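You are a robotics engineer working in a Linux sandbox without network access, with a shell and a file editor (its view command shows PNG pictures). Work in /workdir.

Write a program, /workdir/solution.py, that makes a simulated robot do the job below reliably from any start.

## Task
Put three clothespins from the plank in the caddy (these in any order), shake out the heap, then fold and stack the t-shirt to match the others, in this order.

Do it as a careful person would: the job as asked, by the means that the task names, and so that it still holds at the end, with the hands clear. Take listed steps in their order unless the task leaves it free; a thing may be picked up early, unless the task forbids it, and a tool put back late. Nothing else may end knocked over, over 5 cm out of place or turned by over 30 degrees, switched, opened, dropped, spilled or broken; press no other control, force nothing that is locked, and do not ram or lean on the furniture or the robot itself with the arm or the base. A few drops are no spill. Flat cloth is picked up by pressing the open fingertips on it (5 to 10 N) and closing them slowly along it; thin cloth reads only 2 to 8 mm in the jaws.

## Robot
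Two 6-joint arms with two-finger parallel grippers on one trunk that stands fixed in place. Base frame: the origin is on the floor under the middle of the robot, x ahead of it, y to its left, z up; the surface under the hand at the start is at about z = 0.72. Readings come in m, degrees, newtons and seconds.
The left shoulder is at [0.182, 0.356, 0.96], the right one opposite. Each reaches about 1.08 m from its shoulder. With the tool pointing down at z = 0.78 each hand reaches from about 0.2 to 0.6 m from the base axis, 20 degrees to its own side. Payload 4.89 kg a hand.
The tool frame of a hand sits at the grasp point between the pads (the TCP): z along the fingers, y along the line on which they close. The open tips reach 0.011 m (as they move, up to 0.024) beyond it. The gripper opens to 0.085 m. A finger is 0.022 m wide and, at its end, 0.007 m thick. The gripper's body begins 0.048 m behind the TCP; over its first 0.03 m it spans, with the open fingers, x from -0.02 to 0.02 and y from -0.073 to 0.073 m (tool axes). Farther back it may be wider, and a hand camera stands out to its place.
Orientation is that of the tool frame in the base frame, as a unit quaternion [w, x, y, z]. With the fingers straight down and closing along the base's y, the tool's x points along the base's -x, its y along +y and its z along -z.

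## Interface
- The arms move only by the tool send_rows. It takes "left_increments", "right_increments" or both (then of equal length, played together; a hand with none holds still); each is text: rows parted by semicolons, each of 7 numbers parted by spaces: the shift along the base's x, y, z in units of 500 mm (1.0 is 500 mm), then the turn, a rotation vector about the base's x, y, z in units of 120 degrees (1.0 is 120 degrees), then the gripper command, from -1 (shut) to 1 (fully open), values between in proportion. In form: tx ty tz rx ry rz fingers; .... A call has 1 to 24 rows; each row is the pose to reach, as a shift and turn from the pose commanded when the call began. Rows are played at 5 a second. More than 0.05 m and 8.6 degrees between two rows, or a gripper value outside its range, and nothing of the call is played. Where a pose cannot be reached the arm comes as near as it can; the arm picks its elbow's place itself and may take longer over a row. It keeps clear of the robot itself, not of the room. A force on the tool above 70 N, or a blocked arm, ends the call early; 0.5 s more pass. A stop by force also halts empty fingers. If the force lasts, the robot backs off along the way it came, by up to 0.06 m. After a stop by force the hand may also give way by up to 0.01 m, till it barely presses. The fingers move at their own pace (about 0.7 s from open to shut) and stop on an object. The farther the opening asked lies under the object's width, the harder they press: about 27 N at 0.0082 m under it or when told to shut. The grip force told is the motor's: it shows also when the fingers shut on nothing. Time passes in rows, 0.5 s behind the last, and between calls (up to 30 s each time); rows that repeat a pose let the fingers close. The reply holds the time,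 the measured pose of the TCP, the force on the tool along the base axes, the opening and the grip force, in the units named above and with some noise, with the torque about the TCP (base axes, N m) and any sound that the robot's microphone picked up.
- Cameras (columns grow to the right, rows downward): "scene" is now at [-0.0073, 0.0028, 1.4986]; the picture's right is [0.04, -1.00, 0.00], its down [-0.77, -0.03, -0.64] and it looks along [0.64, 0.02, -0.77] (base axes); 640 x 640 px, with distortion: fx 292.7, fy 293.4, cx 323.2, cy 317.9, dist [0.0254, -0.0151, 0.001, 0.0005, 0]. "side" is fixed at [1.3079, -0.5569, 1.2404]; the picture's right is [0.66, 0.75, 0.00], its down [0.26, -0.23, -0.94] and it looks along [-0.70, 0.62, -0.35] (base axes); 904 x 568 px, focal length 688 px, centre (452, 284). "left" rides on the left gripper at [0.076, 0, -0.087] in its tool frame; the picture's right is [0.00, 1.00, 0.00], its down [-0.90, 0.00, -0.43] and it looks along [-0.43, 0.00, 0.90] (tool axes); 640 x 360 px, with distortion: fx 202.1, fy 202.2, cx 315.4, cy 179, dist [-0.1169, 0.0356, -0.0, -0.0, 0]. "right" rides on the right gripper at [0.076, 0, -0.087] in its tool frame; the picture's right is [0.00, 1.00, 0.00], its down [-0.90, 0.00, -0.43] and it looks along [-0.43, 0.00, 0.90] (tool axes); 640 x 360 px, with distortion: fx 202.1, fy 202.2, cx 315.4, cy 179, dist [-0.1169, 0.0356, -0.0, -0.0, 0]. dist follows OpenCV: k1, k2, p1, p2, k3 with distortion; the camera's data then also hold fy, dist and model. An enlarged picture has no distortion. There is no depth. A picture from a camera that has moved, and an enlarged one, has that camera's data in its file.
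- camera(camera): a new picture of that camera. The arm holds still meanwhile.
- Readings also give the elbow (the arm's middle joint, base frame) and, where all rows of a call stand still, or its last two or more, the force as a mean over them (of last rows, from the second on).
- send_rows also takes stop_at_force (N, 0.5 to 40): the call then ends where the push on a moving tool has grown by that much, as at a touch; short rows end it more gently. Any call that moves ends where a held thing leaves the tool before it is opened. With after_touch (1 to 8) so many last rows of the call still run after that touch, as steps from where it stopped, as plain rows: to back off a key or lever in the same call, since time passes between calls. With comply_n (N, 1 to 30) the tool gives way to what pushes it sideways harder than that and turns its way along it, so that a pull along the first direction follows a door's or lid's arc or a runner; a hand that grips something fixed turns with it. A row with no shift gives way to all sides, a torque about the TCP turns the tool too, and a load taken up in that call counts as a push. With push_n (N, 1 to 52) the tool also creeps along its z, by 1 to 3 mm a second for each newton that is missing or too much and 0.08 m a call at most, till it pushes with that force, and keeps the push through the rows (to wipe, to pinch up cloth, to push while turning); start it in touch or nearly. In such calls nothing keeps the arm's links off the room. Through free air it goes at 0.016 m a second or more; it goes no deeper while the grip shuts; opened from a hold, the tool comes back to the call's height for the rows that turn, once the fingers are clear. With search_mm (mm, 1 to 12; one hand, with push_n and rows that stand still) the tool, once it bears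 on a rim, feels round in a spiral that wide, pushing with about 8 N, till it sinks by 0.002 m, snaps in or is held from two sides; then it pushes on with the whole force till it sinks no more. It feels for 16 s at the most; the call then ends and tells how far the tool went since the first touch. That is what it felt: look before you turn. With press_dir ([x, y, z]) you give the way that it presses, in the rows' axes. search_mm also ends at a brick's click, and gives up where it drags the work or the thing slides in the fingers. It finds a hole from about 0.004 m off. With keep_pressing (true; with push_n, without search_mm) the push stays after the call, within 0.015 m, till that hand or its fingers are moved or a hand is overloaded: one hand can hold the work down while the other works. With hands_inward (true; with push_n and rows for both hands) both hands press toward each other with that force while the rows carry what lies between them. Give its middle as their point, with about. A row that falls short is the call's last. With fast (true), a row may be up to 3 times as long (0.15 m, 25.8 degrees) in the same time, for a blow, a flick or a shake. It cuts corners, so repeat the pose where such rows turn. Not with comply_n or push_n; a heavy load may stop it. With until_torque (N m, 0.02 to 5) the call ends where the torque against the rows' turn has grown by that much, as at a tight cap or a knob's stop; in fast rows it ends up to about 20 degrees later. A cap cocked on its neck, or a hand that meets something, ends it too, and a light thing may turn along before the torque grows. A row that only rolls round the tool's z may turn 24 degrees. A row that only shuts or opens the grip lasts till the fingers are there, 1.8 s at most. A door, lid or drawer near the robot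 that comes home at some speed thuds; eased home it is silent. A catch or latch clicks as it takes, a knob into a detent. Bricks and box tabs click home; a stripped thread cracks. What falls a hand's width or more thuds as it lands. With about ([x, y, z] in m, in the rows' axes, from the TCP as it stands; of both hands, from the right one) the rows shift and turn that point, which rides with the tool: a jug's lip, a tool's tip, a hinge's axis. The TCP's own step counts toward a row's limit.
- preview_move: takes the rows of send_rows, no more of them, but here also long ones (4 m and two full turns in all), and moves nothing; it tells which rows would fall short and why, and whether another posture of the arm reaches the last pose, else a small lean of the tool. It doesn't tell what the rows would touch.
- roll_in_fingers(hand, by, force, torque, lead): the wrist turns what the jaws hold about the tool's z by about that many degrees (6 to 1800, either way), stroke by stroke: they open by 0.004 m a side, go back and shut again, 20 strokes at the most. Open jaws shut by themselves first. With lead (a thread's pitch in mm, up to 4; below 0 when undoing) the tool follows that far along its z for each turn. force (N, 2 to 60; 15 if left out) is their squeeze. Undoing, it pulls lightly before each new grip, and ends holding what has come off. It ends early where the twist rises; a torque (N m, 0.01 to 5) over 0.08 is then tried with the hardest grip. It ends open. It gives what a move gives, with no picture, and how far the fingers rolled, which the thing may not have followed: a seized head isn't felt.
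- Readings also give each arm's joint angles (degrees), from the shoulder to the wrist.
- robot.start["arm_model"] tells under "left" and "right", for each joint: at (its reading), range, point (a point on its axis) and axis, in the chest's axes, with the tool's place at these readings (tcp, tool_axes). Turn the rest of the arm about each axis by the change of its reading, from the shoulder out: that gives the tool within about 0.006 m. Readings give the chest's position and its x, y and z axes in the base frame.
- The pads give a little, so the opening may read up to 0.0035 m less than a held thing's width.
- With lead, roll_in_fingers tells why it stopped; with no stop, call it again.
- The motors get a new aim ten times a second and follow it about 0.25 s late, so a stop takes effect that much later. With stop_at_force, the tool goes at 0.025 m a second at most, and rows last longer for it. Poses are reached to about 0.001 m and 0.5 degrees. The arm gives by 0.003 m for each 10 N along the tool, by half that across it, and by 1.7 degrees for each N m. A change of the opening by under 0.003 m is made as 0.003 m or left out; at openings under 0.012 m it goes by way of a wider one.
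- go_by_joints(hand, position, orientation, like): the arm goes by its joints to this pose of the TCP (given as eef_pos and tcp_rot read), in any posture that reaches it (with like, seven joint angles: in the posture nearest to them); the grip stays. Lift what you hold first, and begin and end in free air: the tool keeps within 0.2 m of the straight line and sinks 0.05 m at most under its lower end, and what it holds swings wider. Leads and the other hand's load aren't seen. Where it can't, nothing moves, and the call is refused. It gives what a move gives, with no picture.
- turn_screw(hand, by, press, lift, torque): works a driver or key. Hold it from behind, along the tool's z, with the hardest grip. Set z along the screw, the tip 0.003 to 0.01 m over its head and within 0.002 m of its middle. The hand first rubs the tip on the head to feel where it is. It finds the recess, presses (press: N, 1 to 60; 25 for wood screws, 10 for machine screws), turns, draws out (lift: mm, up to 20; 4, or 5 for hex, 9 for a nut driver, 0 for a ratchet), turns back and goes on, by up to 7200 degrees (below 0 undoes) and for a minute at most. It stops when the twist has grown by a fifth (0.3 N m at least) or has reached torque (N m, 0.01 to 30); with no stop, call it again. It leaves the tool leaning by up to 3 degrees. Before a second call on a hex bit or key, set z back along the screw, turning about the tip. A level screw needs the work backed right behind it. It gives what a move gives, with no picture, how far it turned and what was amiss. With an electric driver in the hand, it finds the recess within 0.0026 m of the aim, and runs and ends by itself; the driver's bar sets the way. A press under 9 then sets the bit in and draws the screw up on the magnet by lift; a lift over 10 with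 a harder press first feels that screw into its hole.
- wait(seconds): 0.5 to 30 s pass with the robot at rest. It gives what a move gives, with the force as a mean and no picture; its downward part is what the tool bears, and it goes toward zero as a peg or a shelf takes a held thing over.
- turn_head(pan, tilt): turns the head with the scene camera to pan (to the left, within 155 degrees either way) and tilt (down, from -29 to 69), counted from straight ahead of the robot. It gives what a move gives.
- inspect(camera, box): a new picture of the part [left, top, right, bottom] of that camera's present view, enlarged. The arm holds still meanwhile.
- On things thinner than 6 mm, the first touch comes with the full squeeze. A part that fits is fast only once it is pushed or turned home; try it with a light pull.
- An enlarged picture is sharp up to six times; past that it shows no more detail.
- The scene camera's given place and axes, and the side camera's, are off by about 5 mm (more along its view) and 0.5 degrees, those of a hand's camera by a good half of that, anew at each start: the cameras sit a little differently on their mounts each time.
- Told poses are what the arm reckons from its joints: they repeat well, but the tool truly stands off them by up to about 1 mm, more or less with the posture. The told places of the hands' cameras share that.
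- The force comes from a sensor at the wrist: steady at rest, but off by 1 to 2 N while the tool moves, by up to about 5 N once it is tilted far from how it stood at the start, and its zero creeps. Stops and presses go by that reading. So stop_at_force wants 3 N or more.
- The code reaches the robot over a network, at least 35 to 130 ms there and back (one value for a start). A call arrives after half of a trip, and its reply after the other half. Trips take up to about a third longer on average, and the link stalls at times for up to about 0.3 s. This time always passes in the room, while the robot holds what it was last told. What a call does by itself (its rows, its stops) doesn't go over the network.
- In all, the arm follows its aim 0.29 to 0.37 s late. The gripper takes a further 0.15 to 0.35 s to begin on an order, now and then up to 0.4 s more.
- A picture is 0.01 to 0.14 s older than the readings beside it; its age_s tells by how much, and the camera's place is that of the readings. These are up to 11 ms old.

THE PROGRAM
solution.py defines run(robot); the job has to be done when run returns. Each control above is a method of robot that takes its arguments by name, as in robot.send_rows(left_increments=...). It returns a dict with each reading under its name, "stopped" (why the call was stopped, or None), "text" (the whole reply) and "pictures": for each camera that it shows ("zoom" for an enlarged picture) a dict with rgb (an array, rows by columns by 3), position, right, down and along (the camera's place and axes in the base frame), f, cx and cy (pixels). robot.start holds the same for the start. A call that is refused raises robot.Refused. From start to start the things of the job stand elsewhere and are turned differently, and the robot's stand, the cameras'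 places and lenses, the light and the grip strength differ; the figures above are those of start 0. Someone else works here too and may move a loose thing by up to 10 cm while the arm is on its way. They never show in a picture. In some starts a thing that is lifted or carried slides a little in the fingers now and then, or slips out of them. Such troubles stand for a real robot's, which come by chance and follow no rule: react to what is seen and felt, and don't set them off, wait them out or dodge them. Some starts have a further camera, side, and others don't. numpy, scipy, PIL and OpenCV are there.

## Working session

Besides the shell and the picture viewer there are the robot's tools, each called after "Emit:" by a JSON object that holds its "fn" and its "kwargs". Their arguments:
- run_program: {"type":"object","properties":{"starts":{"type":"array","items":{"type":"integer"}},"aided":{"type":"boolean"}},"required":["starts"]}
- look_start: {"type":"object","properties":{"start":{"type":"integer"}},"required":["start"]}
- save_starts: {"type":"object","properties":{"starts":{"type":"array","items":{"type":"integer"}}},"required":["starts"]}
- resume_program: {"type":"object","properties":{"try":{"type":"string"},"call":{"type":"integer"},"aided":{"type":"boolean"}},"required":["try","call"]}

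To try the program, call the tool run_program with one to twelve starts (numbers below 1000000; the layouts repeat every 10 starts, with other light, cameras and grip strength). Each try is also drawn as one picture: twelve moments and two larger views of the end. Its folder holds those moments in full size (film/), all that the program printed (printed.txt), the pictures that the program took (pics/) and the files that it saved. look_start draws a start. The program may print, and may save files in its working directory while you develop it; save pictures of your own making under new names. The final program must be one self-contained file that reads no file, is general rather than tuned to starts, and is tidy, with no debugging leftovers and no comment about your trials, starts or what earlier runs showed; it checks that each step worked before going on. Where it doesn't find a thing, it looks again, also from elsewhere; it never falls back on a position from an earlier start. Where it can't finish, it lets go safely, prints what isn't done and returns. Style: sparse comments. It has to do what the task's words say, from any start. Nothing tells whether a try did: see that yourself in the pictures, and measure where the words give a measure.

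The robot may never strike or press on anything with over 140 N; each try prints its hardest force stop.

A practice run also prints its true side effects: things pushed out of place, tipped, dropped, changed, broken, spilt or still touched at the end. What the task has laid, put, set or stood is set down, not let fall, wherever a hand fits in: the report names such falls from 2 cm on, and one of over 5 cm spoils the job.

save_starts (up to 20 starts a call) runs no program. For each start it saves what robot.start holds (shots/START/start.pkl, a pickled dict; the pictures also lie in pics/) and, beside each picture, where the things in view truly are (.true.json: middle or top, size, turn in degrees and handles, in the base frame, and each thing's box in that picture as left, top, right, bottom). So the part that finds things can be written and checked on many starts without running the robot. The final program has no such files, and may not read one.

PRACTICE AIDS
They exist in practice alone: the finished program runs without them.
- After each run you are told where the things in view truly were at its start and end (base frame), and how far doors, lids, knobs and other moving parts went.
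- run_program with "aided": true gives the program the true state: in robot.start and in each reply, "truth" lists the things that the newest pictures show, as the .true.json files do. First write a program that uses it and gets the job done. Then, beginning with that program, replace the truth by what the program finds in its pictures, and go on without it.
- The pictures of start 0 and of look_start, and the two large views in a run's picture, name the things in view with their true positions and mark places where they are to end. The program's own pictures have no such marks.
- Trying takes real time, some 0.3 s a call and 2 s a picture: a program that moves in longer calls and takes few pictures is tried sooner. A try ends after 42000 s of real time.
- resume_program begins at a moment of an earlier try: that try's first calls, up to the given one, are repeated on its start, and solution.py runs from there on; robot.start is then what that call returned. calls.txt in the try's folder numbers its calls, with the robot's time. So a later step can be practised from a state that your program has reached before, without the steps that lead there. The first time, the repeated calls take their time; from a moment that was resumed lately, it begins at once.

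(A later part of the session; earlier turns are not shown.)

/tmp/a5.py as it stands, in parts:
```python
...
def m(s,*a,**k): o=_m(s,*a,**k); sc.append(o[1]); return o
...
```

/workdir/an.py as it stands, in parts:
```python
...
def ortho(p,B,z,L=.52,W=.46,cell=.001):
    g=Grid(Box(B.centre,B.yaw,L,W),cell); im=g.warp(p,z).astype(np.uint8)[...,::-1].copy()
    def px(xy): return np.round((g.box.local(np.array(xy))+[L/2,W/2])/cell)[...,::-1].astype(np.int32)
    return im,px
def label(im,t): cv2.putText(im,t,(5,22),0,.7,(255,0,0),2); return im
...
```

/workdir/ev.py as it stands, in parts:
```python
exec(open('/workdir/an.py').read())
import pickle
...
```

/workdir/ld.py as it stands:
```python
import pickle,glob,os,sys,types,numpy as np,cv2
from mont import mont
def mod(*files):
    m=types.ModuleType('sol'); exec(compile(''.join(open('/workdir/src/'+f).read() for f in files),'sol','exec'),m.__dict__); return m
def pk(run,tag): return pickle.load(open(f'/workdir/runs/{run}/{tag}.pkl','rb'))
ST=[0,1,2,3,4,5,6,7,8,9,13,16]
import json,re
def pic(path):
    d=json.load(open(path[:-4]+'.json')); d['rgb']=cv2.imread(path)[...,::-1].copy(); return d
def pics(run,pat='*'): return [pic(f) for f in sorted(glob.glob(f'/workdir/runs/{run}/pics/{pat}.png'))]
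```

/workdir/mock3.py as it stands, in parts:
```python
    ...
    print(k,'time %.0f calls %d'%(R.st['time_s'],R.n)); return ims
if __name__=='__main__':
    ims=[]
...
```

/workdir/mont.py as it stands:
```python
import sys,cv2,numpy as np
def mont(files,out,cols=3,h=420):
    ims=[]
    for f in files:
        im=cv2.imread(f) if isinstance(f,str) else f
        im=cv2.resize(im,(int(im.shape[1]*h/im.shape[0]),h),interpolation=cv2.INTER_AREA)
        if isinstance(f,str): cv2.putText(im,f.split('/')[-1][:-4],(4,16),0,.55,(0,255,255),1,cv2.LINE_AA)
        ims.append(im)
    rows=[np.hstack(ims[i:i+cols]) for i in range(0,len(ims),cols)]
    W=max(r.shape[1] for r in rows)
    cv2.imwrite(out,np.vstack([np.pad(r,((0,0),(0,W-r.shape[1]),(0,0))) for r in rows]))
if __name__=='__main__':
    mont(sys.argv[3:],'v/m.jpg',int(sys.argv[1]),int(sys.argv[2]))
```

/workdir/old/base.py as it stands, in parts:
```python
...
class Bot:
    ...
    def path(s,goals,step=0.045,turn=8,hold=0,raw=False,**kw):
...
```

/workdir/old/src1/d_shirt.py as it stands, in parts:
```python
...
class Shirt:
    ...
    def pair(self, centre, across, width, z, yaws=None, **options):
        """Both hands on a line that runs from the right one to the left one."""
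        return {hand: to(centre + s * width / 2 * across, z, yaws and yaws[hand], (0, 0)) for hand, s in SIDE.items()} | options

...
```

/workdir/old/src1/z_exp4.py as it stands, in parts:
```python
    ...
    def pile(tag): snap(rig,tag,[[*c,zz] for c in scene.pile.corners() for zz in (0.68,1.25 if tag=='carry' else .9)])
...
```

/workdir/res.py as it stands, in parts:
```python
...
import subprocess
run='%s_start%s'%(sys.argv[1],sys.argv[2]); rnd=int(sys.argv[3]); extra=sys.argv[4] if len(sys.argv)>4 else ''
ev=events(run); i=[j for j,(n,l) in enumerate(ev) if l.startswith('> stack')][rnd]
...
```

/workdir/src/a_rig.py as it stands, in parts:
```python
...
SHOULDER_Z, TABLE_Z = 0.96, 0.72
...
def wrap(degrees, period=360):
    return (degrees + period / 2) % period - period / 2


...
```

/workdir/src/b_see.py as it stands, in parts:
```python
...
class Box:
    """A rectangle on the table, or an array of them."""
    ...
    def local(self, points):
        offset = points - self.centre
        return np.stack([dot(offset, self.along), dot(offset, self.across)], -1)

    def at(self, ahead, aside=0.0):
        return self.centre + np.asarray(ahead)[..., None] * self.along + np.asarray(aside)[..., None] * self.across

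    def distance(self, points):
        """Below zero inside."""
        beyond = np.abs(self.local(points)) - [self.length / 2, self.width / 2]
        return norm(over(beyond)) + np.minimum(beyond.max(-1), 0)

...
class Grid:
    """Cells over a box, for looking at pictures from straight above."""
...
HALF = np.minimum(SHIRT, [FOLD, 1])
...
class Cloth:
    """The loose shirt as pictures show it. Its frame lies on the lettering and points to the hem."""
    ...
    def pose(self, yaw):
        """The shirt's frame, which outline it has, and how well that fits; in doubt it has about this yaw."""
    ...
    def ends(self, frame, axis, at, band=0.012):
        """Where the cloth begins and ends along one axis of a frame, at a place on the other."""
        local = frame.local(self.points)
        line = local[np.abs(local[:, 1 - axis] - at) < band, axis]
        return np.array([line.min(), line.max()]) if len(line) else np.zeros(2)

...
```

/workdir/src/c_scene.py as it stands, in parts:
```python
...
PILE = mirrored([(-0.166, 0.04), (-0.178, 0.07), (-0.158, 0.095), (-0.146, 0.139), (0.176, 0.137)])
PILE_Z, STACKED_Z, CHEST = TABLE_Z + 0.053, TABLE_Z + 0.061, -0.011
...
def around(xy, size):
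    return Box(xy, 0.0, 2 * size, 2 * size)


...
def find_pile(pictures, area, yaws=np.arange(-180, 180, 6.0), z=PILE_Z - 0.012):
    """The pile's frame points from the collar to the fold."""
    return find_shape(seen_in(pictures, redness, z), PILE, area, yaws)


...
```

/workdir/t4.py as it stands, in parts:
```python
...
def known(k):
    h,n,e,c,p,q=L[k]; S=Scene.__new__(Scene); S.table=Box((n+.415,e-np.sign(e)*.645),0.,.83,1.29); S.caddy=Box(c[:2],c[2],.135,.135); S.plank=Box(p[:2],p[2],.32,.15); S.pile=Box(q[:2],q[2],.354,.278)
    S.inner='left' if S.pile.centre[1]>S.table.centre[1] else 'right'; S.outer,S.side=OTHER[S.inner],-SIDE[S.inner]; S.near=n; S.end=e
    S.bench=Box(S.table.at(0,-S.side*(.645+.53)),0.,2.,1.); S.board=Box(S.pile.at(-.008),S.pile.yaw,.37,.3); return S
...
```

View /workdir/v/m.jpg

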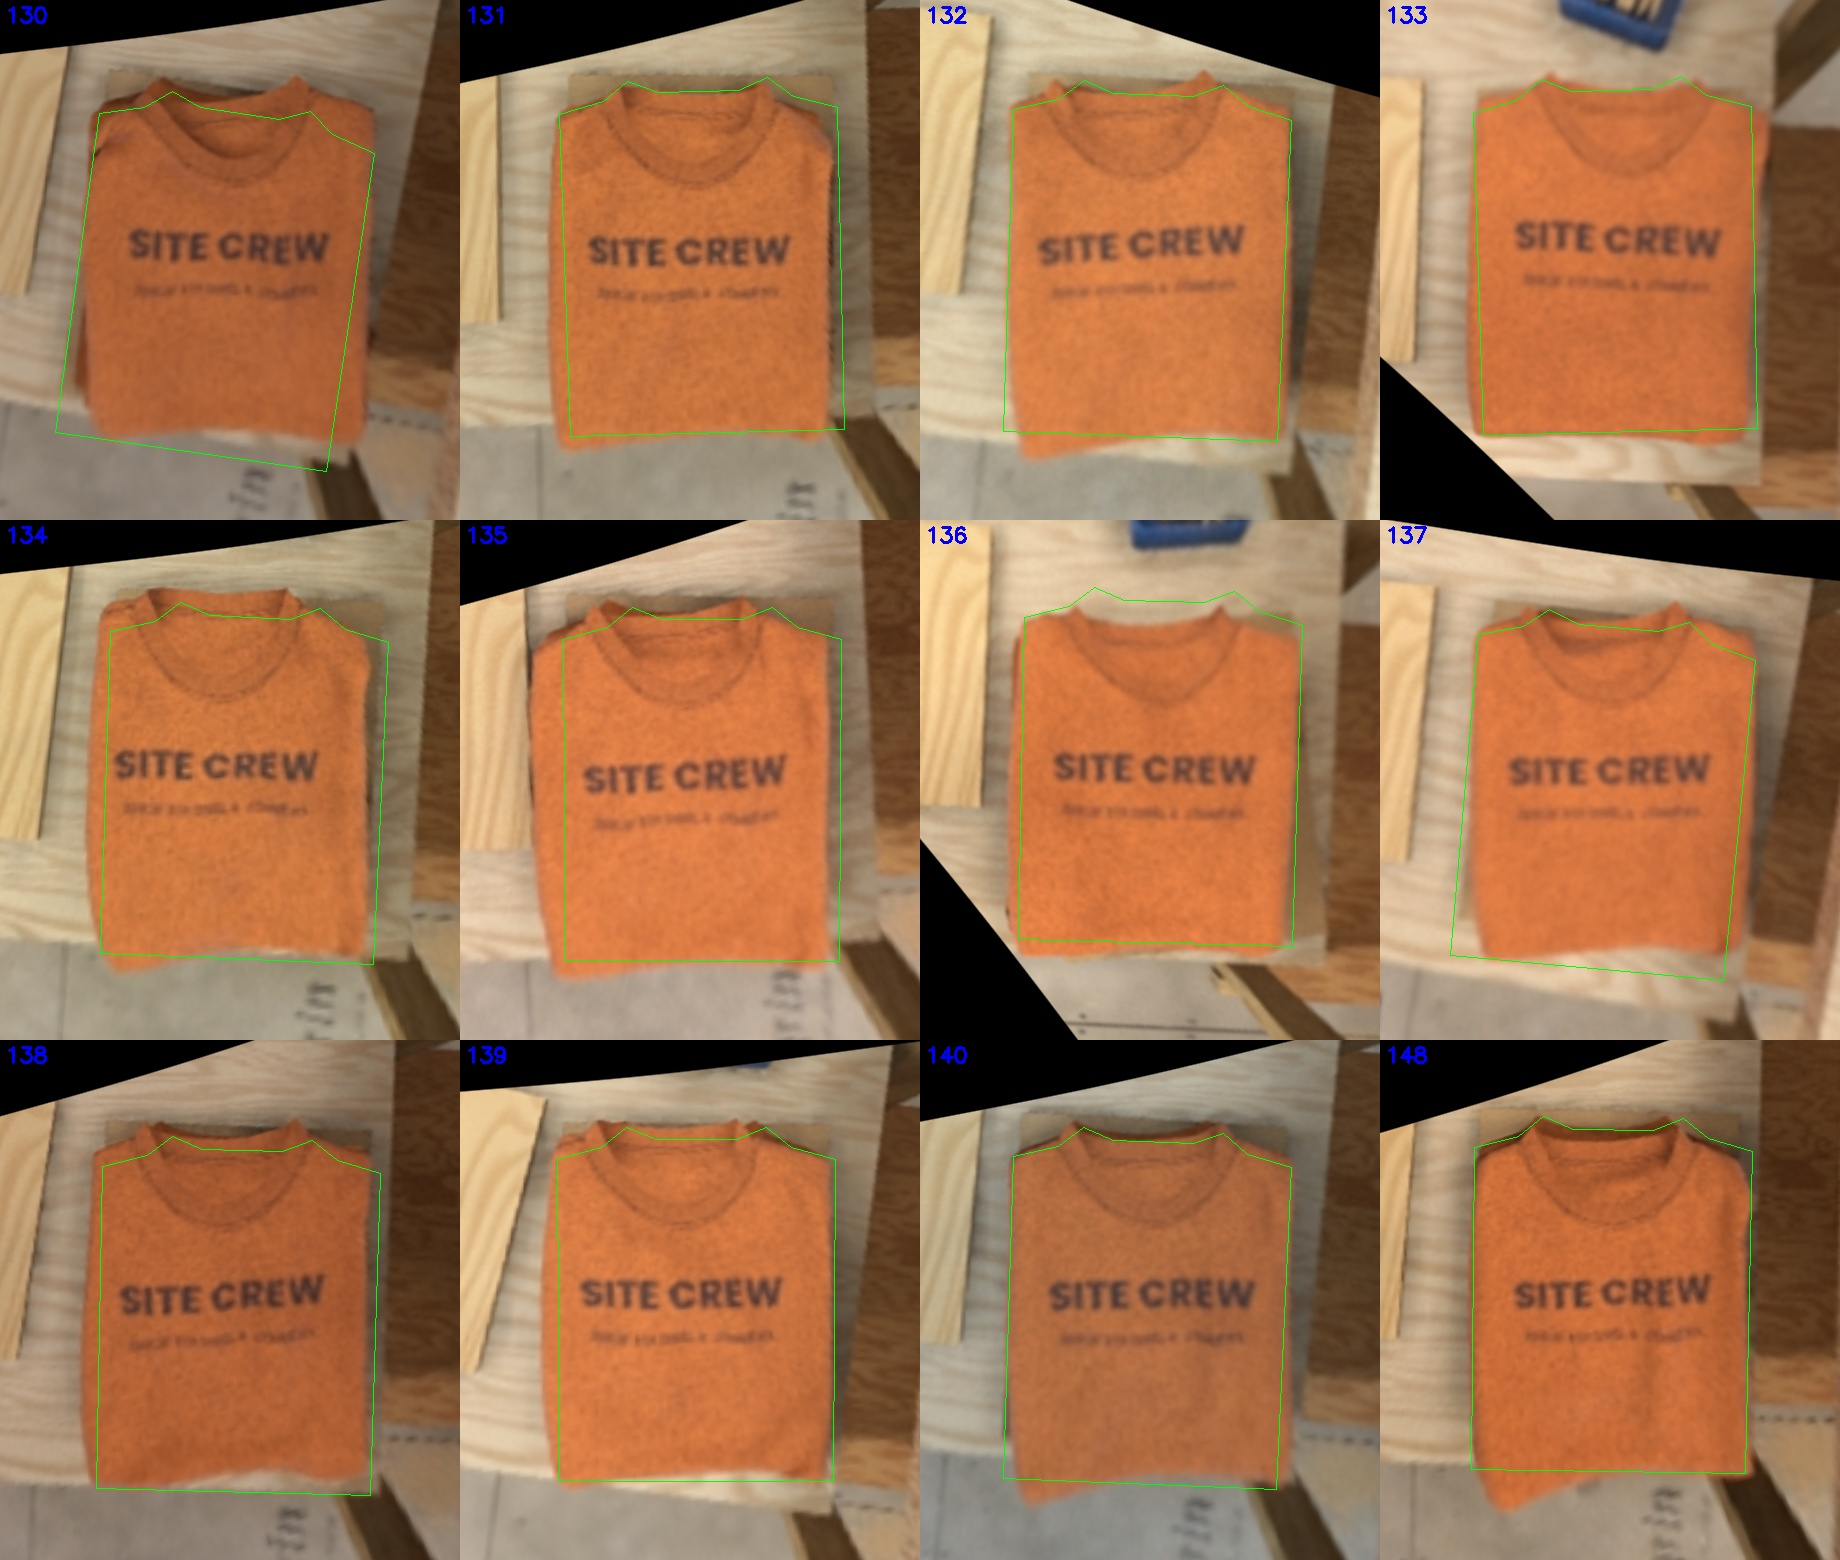

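```bash
cd /workdir && for k in 130 131 132 133 134 135 136 137 138 139 140 148; do stat -c '%y' runs/028_start$k/film.png | cut -c1-19; done; cat > /tmp/e3.py <<'E'
exec(open('/workdir/an.py').read())
def series(run,k):
    """the last overview pair, and the pile pictures after it"""
    S=known(k%10); F=sorted(glob.glob('runs/%s/pics/*.png'%run)); F=[f for f in F if '/000_' not in f]
    o=[i for i,f in enumerate(F) if f.endswith('_%s.png'%S.outer)][-1]; pair=F[o-1:o+1] if S.outer=='right' else F[o:o+2]
    return S,pair,[f for f in F[F.index(pair[1])+1:] if f.endswith('_%s.png'%S.inner)],F
if __name__=='__main__':
  ims=[]
  for k in sys.argv[2:]:
    run='%s_start%s'%(sys.argv[1],k); S,pair,after,F=series(run,int(k)); ps=[pic(f) for f in pair]
    i=F.index(pair[0]); before=[f for f in F[:i] if f.endswith('_%s.png'%S.inner)][-1]
    W,s=find_pile([pic(before)],around(S.plank.centre,.3))
    g=Grid(S.table,.003,.01); c=Cloth(g,ps,TABLE_Z+.006,W.distance(g.xy)>.04); fr,sh,fit=c.pose(0)
    row=[]
    for p in ps[:]:
        im,px=ortho(p,fr,TABLE_Z+.006,.52,.76,.001); cv2.polylines(im,[px(fr.at(*HALF.T))],True,(0,255,0),1); row.append(im)
    ims.append(label(max(row,key=lambda im:(im[...,2]>45).mean()),k))
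    im,px=ortho(pic(before),W,PILE_Z); cv2.polylines(im,[px(W.at(*PILE.T))],True,(0,255,0),1); ims.append(im)
    im,px=ortho(pic(after[0]),W,PILE_Z+.015); cv2.polylines(im,[px(W.at(*PILE.T))],True,(0,255,0),1); ims.append(im)
    print(k,W.centre,W.yaw,s,pair,after[0])
  rows=[np.hstack(ims[i:i+3]) for i in range(0,len(ims),3)]; rows+=[0*rows[0]]*(len(rows)%2)
  im=np.vstack([np.hstack(rows[i:i+2]) for i in range(0,len(rows),2)]); cv2.imwrite('v/m.jpg',cv2.resize(im,None,fx=.6,fy=.6,interpolation=cv2.INTER_AREA))
E
python /tmp/e3.py 028 130 131 132 133 134 135 136 137 138 139 140 148
```

```text
1970-01-01 00:00:00
1970-01-01 00:00:00
1970-01-01 00:00:00
1970-01-01 00:00:00
1970-01-01 00:00:00
1970-01-01 00:00:00
1970-01-01 00:00:00
1970-01-01 00:00:00
1970-01-01 00:00:00
1970-01-01 00:00:00
1970-01-01 00:00:00
1970-01-01 00:00:00
130 [0.769 0.348] 56.25 0.7999158501625061 ['runs/028_start130/pics/290_left.png', 'runs/028_start130/pics/291_right.png'] runs/028_start130/pics/300_left.png
131 [0.646 0.045] -177.75 0.33577343821525574 ['runs/028_start131/pics/233_left.png', 'runs/028_start131/pics/234_right.png'] runs/028_start131/pics/243_left.png
132 [0.685 0.148] 32.25 0.8982465267181396 ['runs/028_start132/pics/181_left.png', 'runs/028_start132/pics/182_right.png'] runs/028_start132/pics/192_left.png
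133 [ 0.627 -0.528] 107.25 0.8939278721809387 ['runs/028_start133/pics/160_left.png', 'runs/028_start133/pics/161_right.png'] runs/028_start133/pics/170_right.png
134 [0.736 0.349] 51.75 0.919880211353302 ['runs/028_start134/pics/157_left.png', 'runs/028_start134/pics/158_right.png'] runs/028_start134/pics/168_left.png
135 [0.696 0.429] 62.25 0.9019636511802673 ['runs/028_start135/pics/164_left.png', 'runs/028_start135/pics/165_right.png'] runs/028_start135/pics/174_left.png
136 [ 0.613 -0.584] 104.25 0.8952165246009827 ['runs/028_start136/pics/206_left.png', 'runs/028_start136/pics/207_right.png'] runs/028_start136/pics/216_right.png
137 [0.722 0.327] 46.5 0.875109076499939 ['runs/028_start137/pics/150_left.png', 'runs/028_start137/pics/151_right.png'] runs/028_start137/pics/161_left.png
138 [0.733 0.408] 56.25 0.922906756401062 ['runs/028_start138/pics/199_left.png', 'runs/028_start138/pics/200_right.png'] runs/028_start138/pics/210_left.png
139 [0.708 0.382] 58.5 0.9207343459129333 ['runs/028_start139/pics/225_left.png', 'runs/028_start139/pics/226_right.png'] runs/028_start139/pics/235_left.png
140 [0.777 0.358] 57.0 0.8943667411804199 ['runs/028_start140/pics/167_left.png', 'runs/028_start140/pics/168_right.png'] runs/028_start140/pics/179_left.png
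148 [0.738 0.426] 56.25 0.8493253588676453 ['runs/028_start148/pics/267_left.png', 'runs/028_start148/pics/268_right.png'] runs/028_start148/pics/278_left.png
```

View /workdir/v/m.jpg

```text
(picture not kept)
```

```bash
cd /workdir && cat > /tmp/e4.py <<'E'
exec(open('/tmp/e3.py').read().split("if __name__")[0])
ims=[]
for k in sys.argv[2:]:
    run='%s_start%s'%(sys.argv[1],k); S,pair,after,F=series(run,int(k)); p=pic(after[0])
    W,s=find_pile([p],around(S.plank.centre,.3),S.pile.yaw+np.arange(-102,103,6.),z=STACKED_Z); top=PILE_Z+.012
    g=Grid(W,.001,.06); c=Cloth(g,[p],top); C=Box(c.chest.centre,W.yaw+wrap(c.chest.yaw-W.yaw,180))
    e=np.array([c.ends(C,0,a,.004)[1] for a in np.arange(-.13,.131,.02)]); sd=np.array([c.ends(C,1,a,.004) for a in np.arange(-.11,.171,.04)])
    print(k,'cam',C.local(np.array(p['position'])[:2]),'%.2f'%p['position'][2],'fold end mm',np.round(1000*e).astype(int),'out %.0f'%(1000*(e.max()-np.median(e))),'sides',np.round(1000*sd.T).astype(int).tolist(),flush=True)
    im,px=ortho(p,C,top,.46,.38,.0007); cv2.polylines(im,[px(C.at(*(PILE-[CHEST,0]).T))],True,(0,255,0),1); ims.append(label(im,k))
mont(ims,'v/m.jpg',4,600)
E
python /tmp/e4.py 028 130 131 132 133 134 135 136 137 138 139 140 148
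```

```text
130 cam [-0.011  0.06 ] 1.27 fold end mm [188 197 194 192 191 191 191 192 194 197 198 199 199 196] out 5 sides [[-143, -140, -145, -147, -142, -139, -136, -134], [145, 151, 146, 143, 145, 146, 147, 147]]
131 cam [-0.027  0.063] 1.27 fold end mm [199 201 199 197 194 191 190 188 186 184 185 186 190 190] out 11 sides [[-135, -137, -139, -141, -141, -140, -137, -133], [145, 144, 142, 141, 141, 142, 143, 142]]
132 cam [-0.024  0.061] 1.27 fold end mm [207 208 205 204 202 200 198 196 195 196 197 199 205 206] out 6 sides [[-124, -125, -128, -133, -135, -141, -136, -134], [154, 152, 152, 150, 148, 146, 143, 139]]
133 cam [0.053 0.061] 1.27 fold end mm [206 206 204 202 201 201 200 200 199 200 202 204 203 199] out 5 sides [[-144, -146, -147, -146, -146, -146, -144, -140], [147, 143, 140, 141, 141, 139, 139, 139]]
134 cam [-0.024  0.074] 1.27 fold end mm [111 197 207 205 201 198 195 192 190 189 188 189 190 192] out 15 sides [[-119, -123, -125, -127, -129, -127, -125, -118], [151, 148, 150, 152, 152, 154, 154, 153]]
135 cam [-0.025  0.058] 1.27 fold end mm [199 201 200 198 196 195 193 192 191 191 192 192 196 196] out 6 sides [[-150, -154, -156, -153, -154, -154, -152, -146], [145, 145, 146, 144, 141, 141, 139, 136]]
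136 cam [0.051 0.054] 1.27 fold end mm [190 191 190 189 187 183 181 181 181 183 183 186 187 180] out 6 sides [[-136, -137, -141, -142, -143, -143, -143, -139], [146, 143, 143, 144, 141, 137, 134, 131]]
137 cam [-0.028  0.058] 1.27 fold end mm [186 190 190 188 187 185 183 182 181 181 184 186 189 183] out 5 sides [[-134, -135, -136, -138, -138, -138, -137, -131], [147, 146, 145, 144, 143, 142, 139, 134]]
138 cam [-0.023  0.068] 1.27 fold end mm [181 183 186 187 186 186 184 181 182 183 186 192 191 189] out 6 sides [[-124, -129, -133, -138, -142, -145, -146, -143], [156, 150, 148, 147, 145, 144, 142, 139]]
139 cam [-0.026  0.07 ] 1.27 fold end mm [184 195 192 189 188 187 186 184 183 182 180 181 188 190] out 9 sides [[-132, -135, -139, -140, -139, -138, -134, -128], [147, 149, 150, 151, 151, 152, 150, 146]]
140 cam [-0.021  0.059] 1.27 fold end mm [205 205 203 198 194 190 188 188 189 187 188 190 192 193] out 14 sides [[-136, -138, -140, -142, -143, -143, -141, -138], [146, 142, 142, 143, 142, 143, 143, 140]]
148 cam [-0.028  0.056] 1.27 fold end mm [206 206 204 199 196 192 189 187 186 186 187 189 190 189] out 17 sides [[-134, -138, -141, -143, -143, -145, -145, -144], [138, 137, 134, 135, 136, 135, 133, 130]]
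```

View /workdir/v/m.jpg

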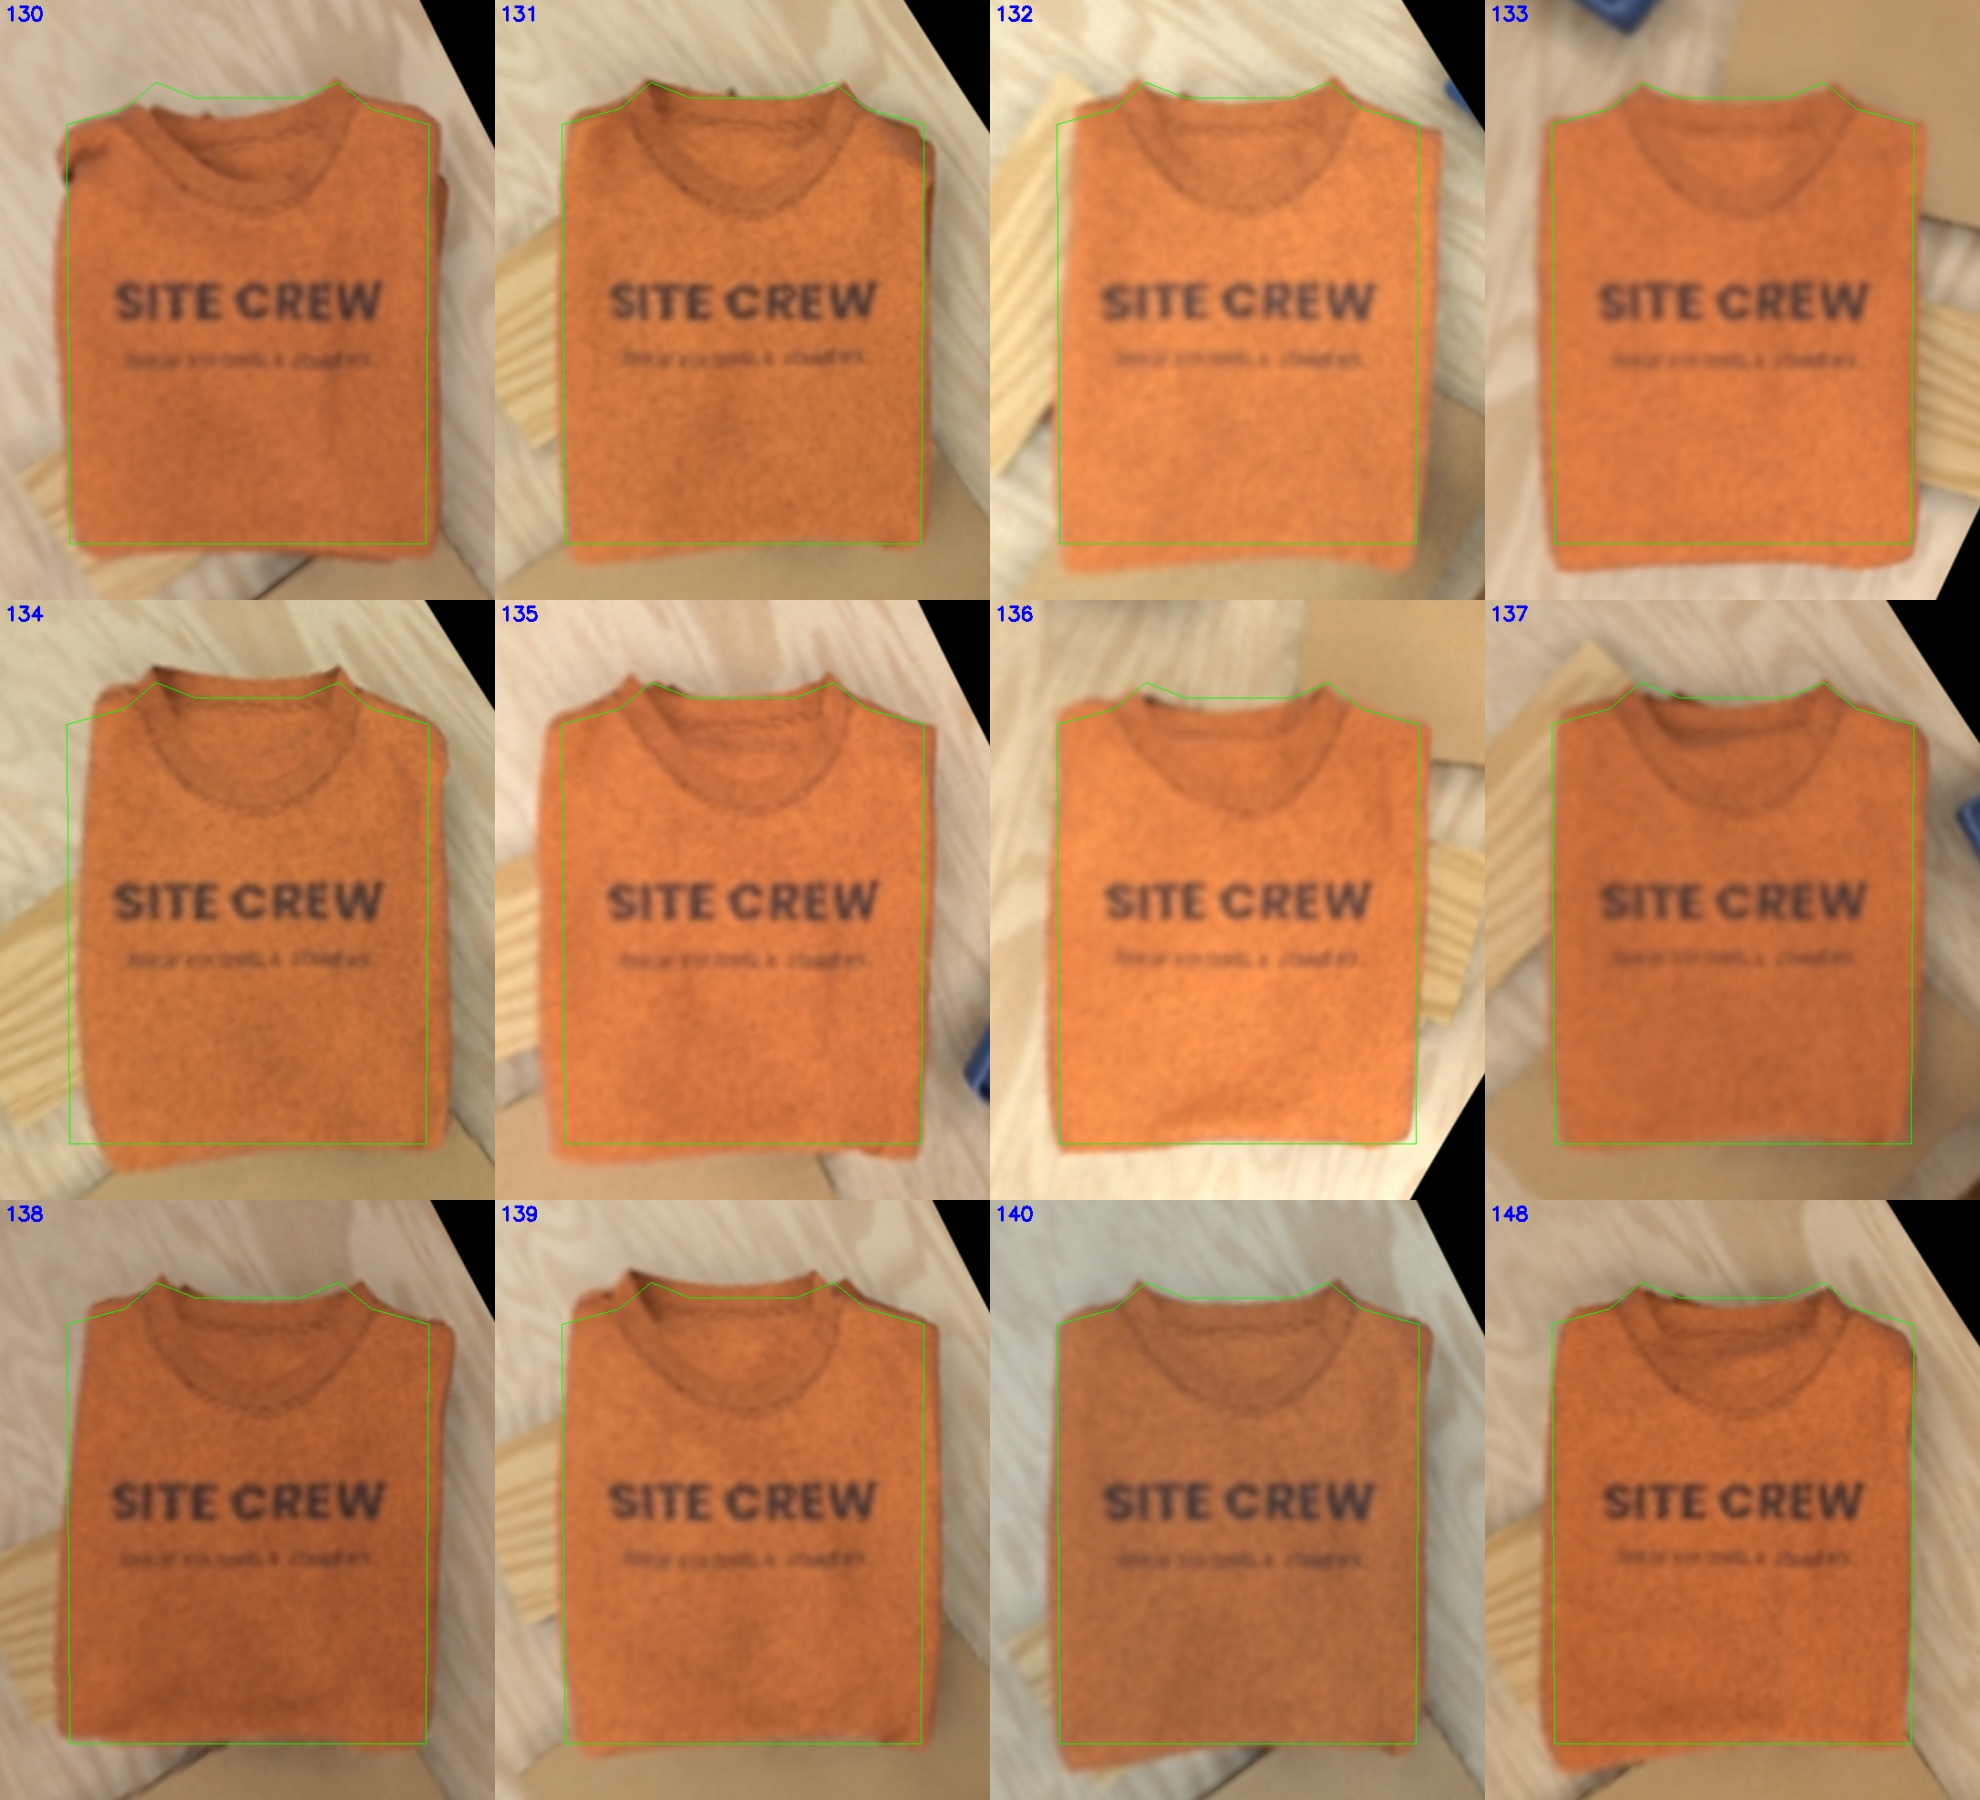

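```bash
cd /workdir && cat > /tmp/e5.py <<'E'
exec(open('/tmp/e3.py').read().split("if __name__")[0])
rows=[]
for k in sys.argv[2:]:
    run='%s_start%s'%(sys.argv[1],k); S,pair,after,F=series(run,int(k)); P=[pic(f) for f in after]; row=[]
    i=[i for i,p in enumerate(P) if p['position'][2]>1.1][-1]
    B,s=find_pile([P[i-1]],around(S.pile.centre,.1),S.pile.yaw+np.arange(-36,37,6.),STACKED_Z)
    for p in P[i-1:i+2]:
        print(k,B.local(np.array(p['position'])[:2]),'%.2f'%p['position'][2])
        im,px=ortho(p,B,.78,.5,.4,.001); cv2.polylines(im,[px(B.at(*PILE.T))],True,(0,255,0),1); row.append(label(im,k))
    rows.append(np.hstack(row))
cv2.imwrite('v/m.jpg',np.vstack([np.hstack(rows[i:i+2]) for i in range(0,len(rows),2)]))
E
python /tmp/e5.py 028 132 134 135 140 148 131; python -c "
from PIL import Image
import glob
for k in (132,134,140,148): print([(f[-12:],Image.open(f).size) for f in sorted(glob.glob('/workdir/runs/028_start%d/film/*'%k))[-1:]], [f[-12:] for f in glob.glob('/workdir/runs/028_start%d/pics/000*png'%k)])"
```

```text
132 [-0.101  0.028] 1.26
132 [-0.194 -0.213] 1.20
132 [-0.497  0.07 ] 1.03
134 [-0.157 -0.012] 1.26
134 [-0.155 -0.256] 1.21
134 [-0.385  0.044] 1.03
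135 [-0.162 -0.054] 1.25
135 [-0.134 -0.251] 1.21
135 [-0.456 -0.016] 1.03
140 [-0.169 -0.043] 1.25
140 [-0.166 -0.267] 1.21
140 [-0.442  0.031] 1.03
148 [-0.17  -0.059] 1.25
148 [-0.152 -0.288] 1.21
148 [-0.5   -0.016] 1.03
131 [-0.109 -0.017] 1.26
131 [-0.137 -0.277] 1.21
131 [-0.413  0.002] 1.03
[('/11_415s.png', (640, 400))] ['00_scene.png', '000_left.png', '00_right.png', '000_side.png']
[('/11_418s.png', (640, 400))] ['00_scene.png', '000_left.png', '00_right.png', '000_side.png']
[('/11_427s.png', (640, 400))] ['00_scene.png', '000_left.png', '00_right.png', '000_side.png']
[('/11_629s.png', (640, 400))] ['00_scene.png', '000_left.png', '00_right.png', '000_side.png']
```

View /workdir/v/m.jpg

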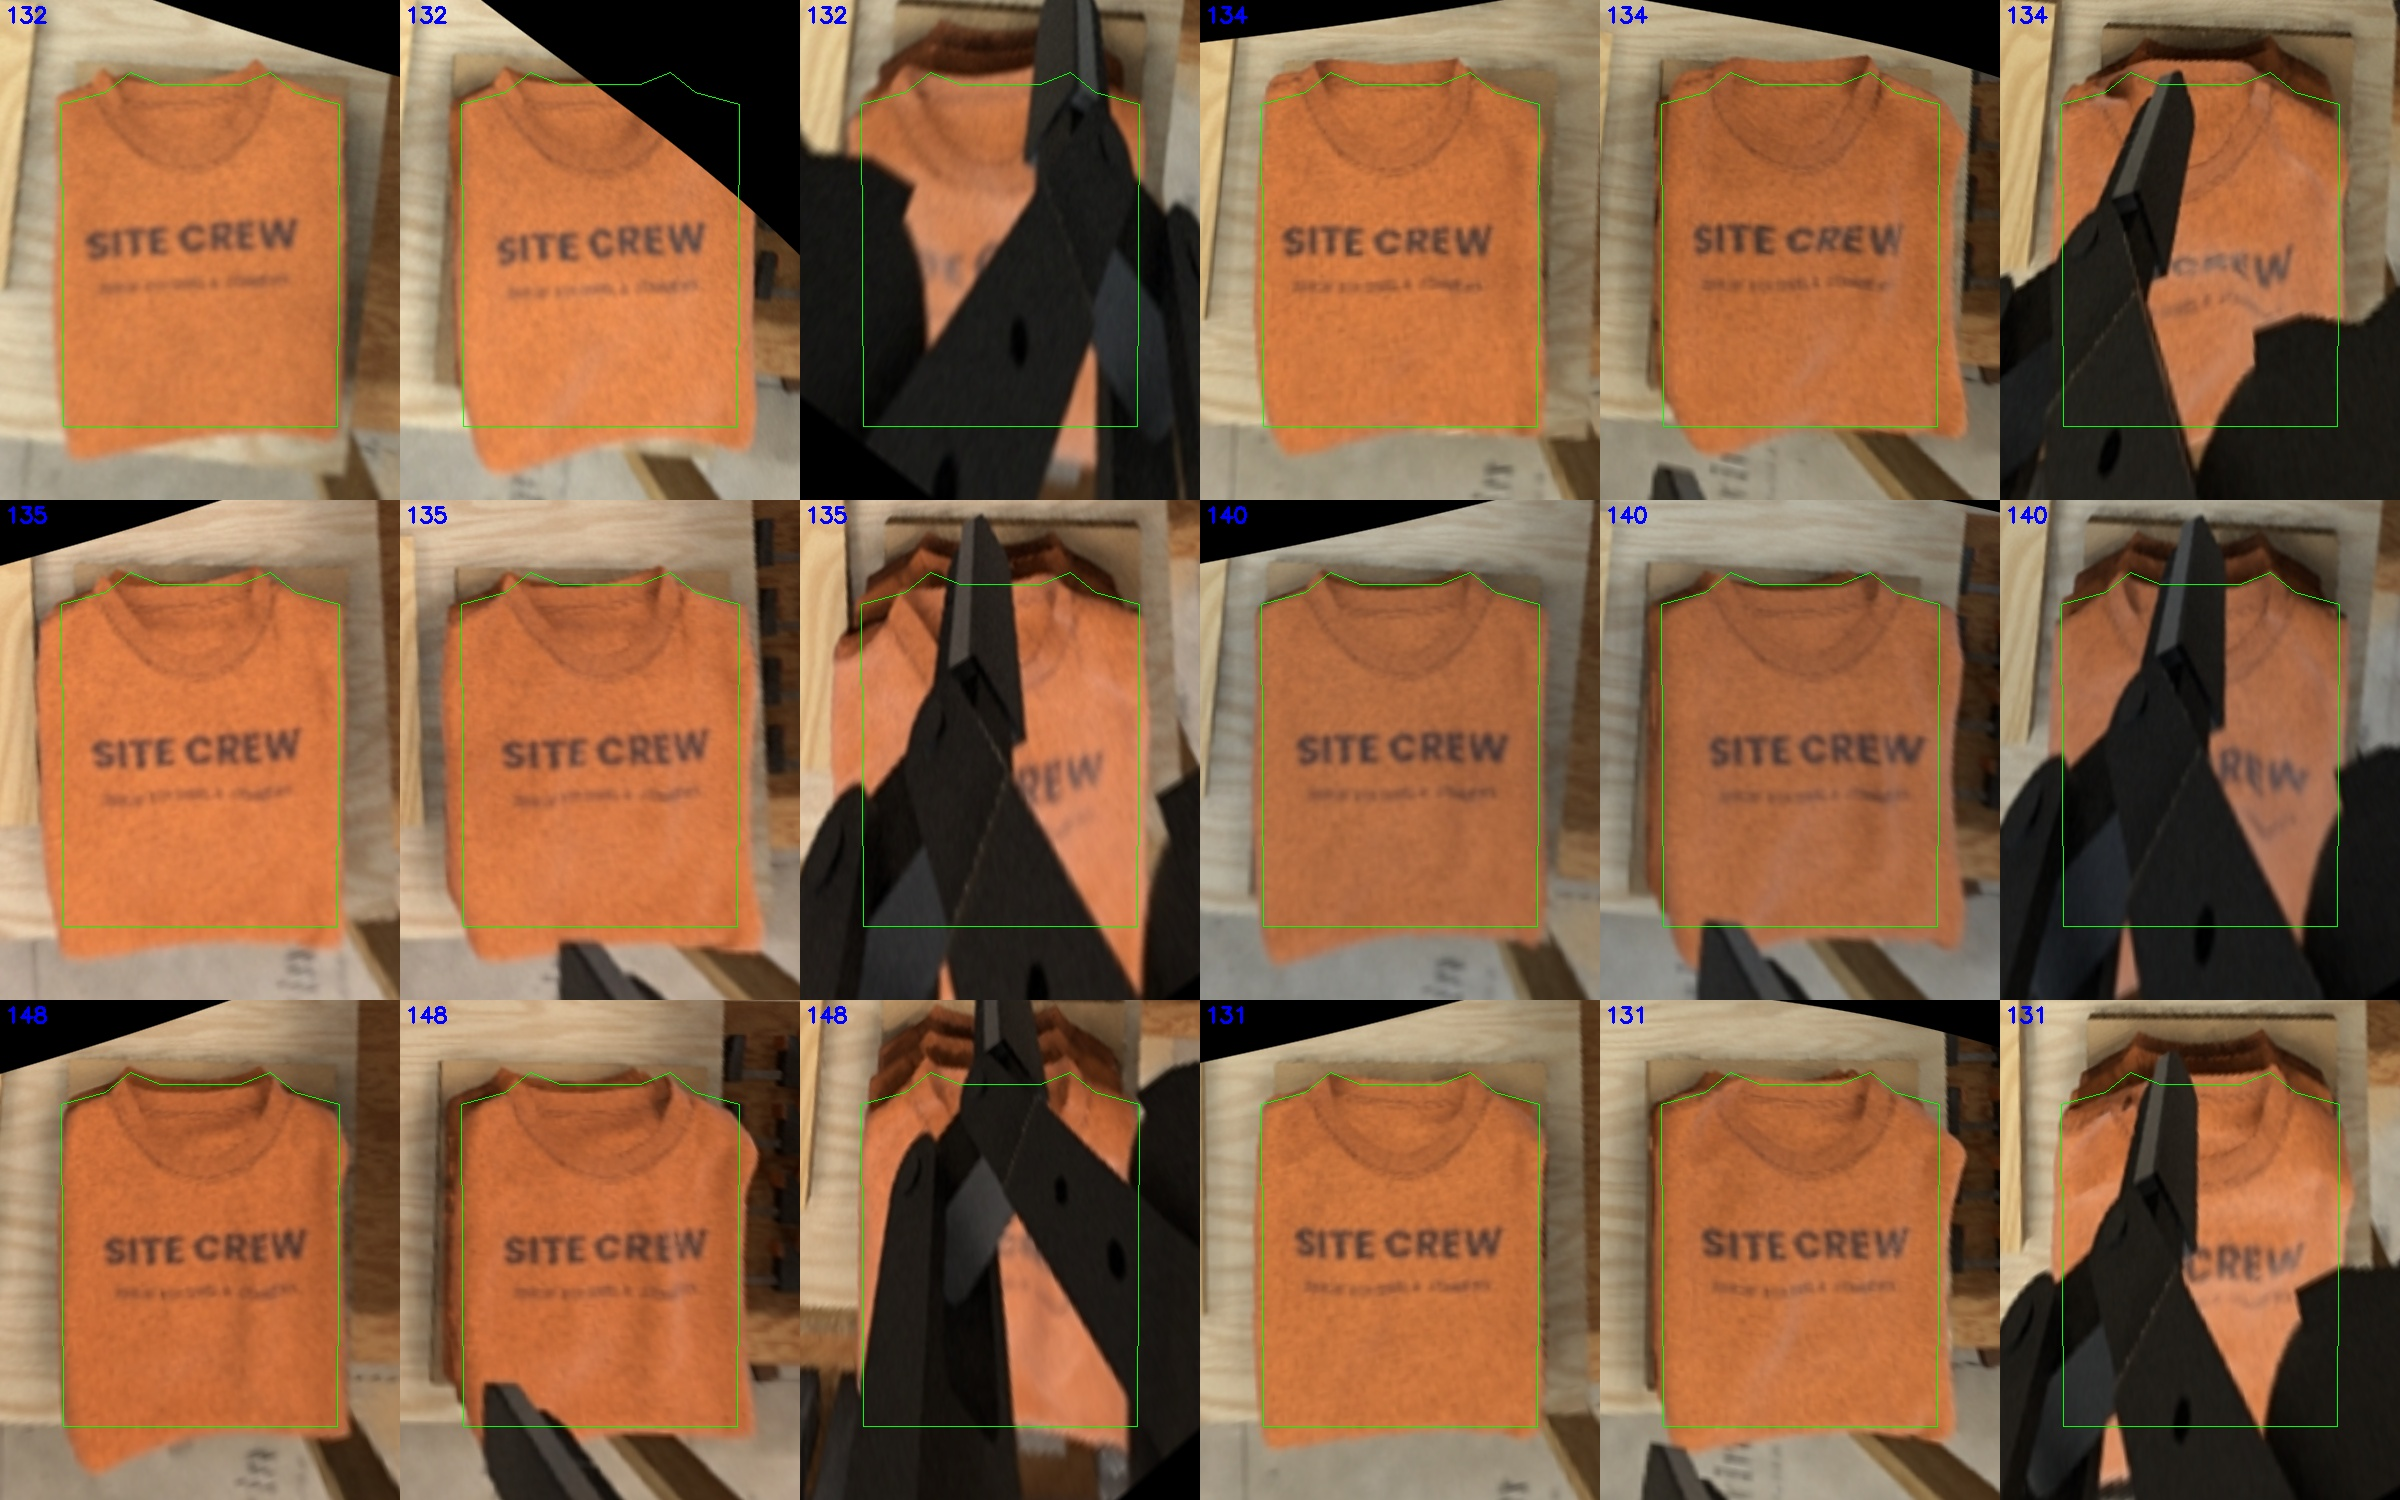

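```bash
cd /workdir && python - <<'E'
import glob,cv2,sys
sys.path.insert(0,'.')
from ld import *
ims=[]
for k in (110,111,112,113,114,115,116,128):
    F=sorted(glob.glob('runs/026_start%d/d*_pile_side.jpg'%k))
    for f in F[:2]:
        im=cv2.imread(f); cv2.putText(im,str(k),(5,30),0,1,(255,0,0),2); ims.append(im)
mont(ims,'v/m.jpg',4,330)
E
```

```text
(no output)
```

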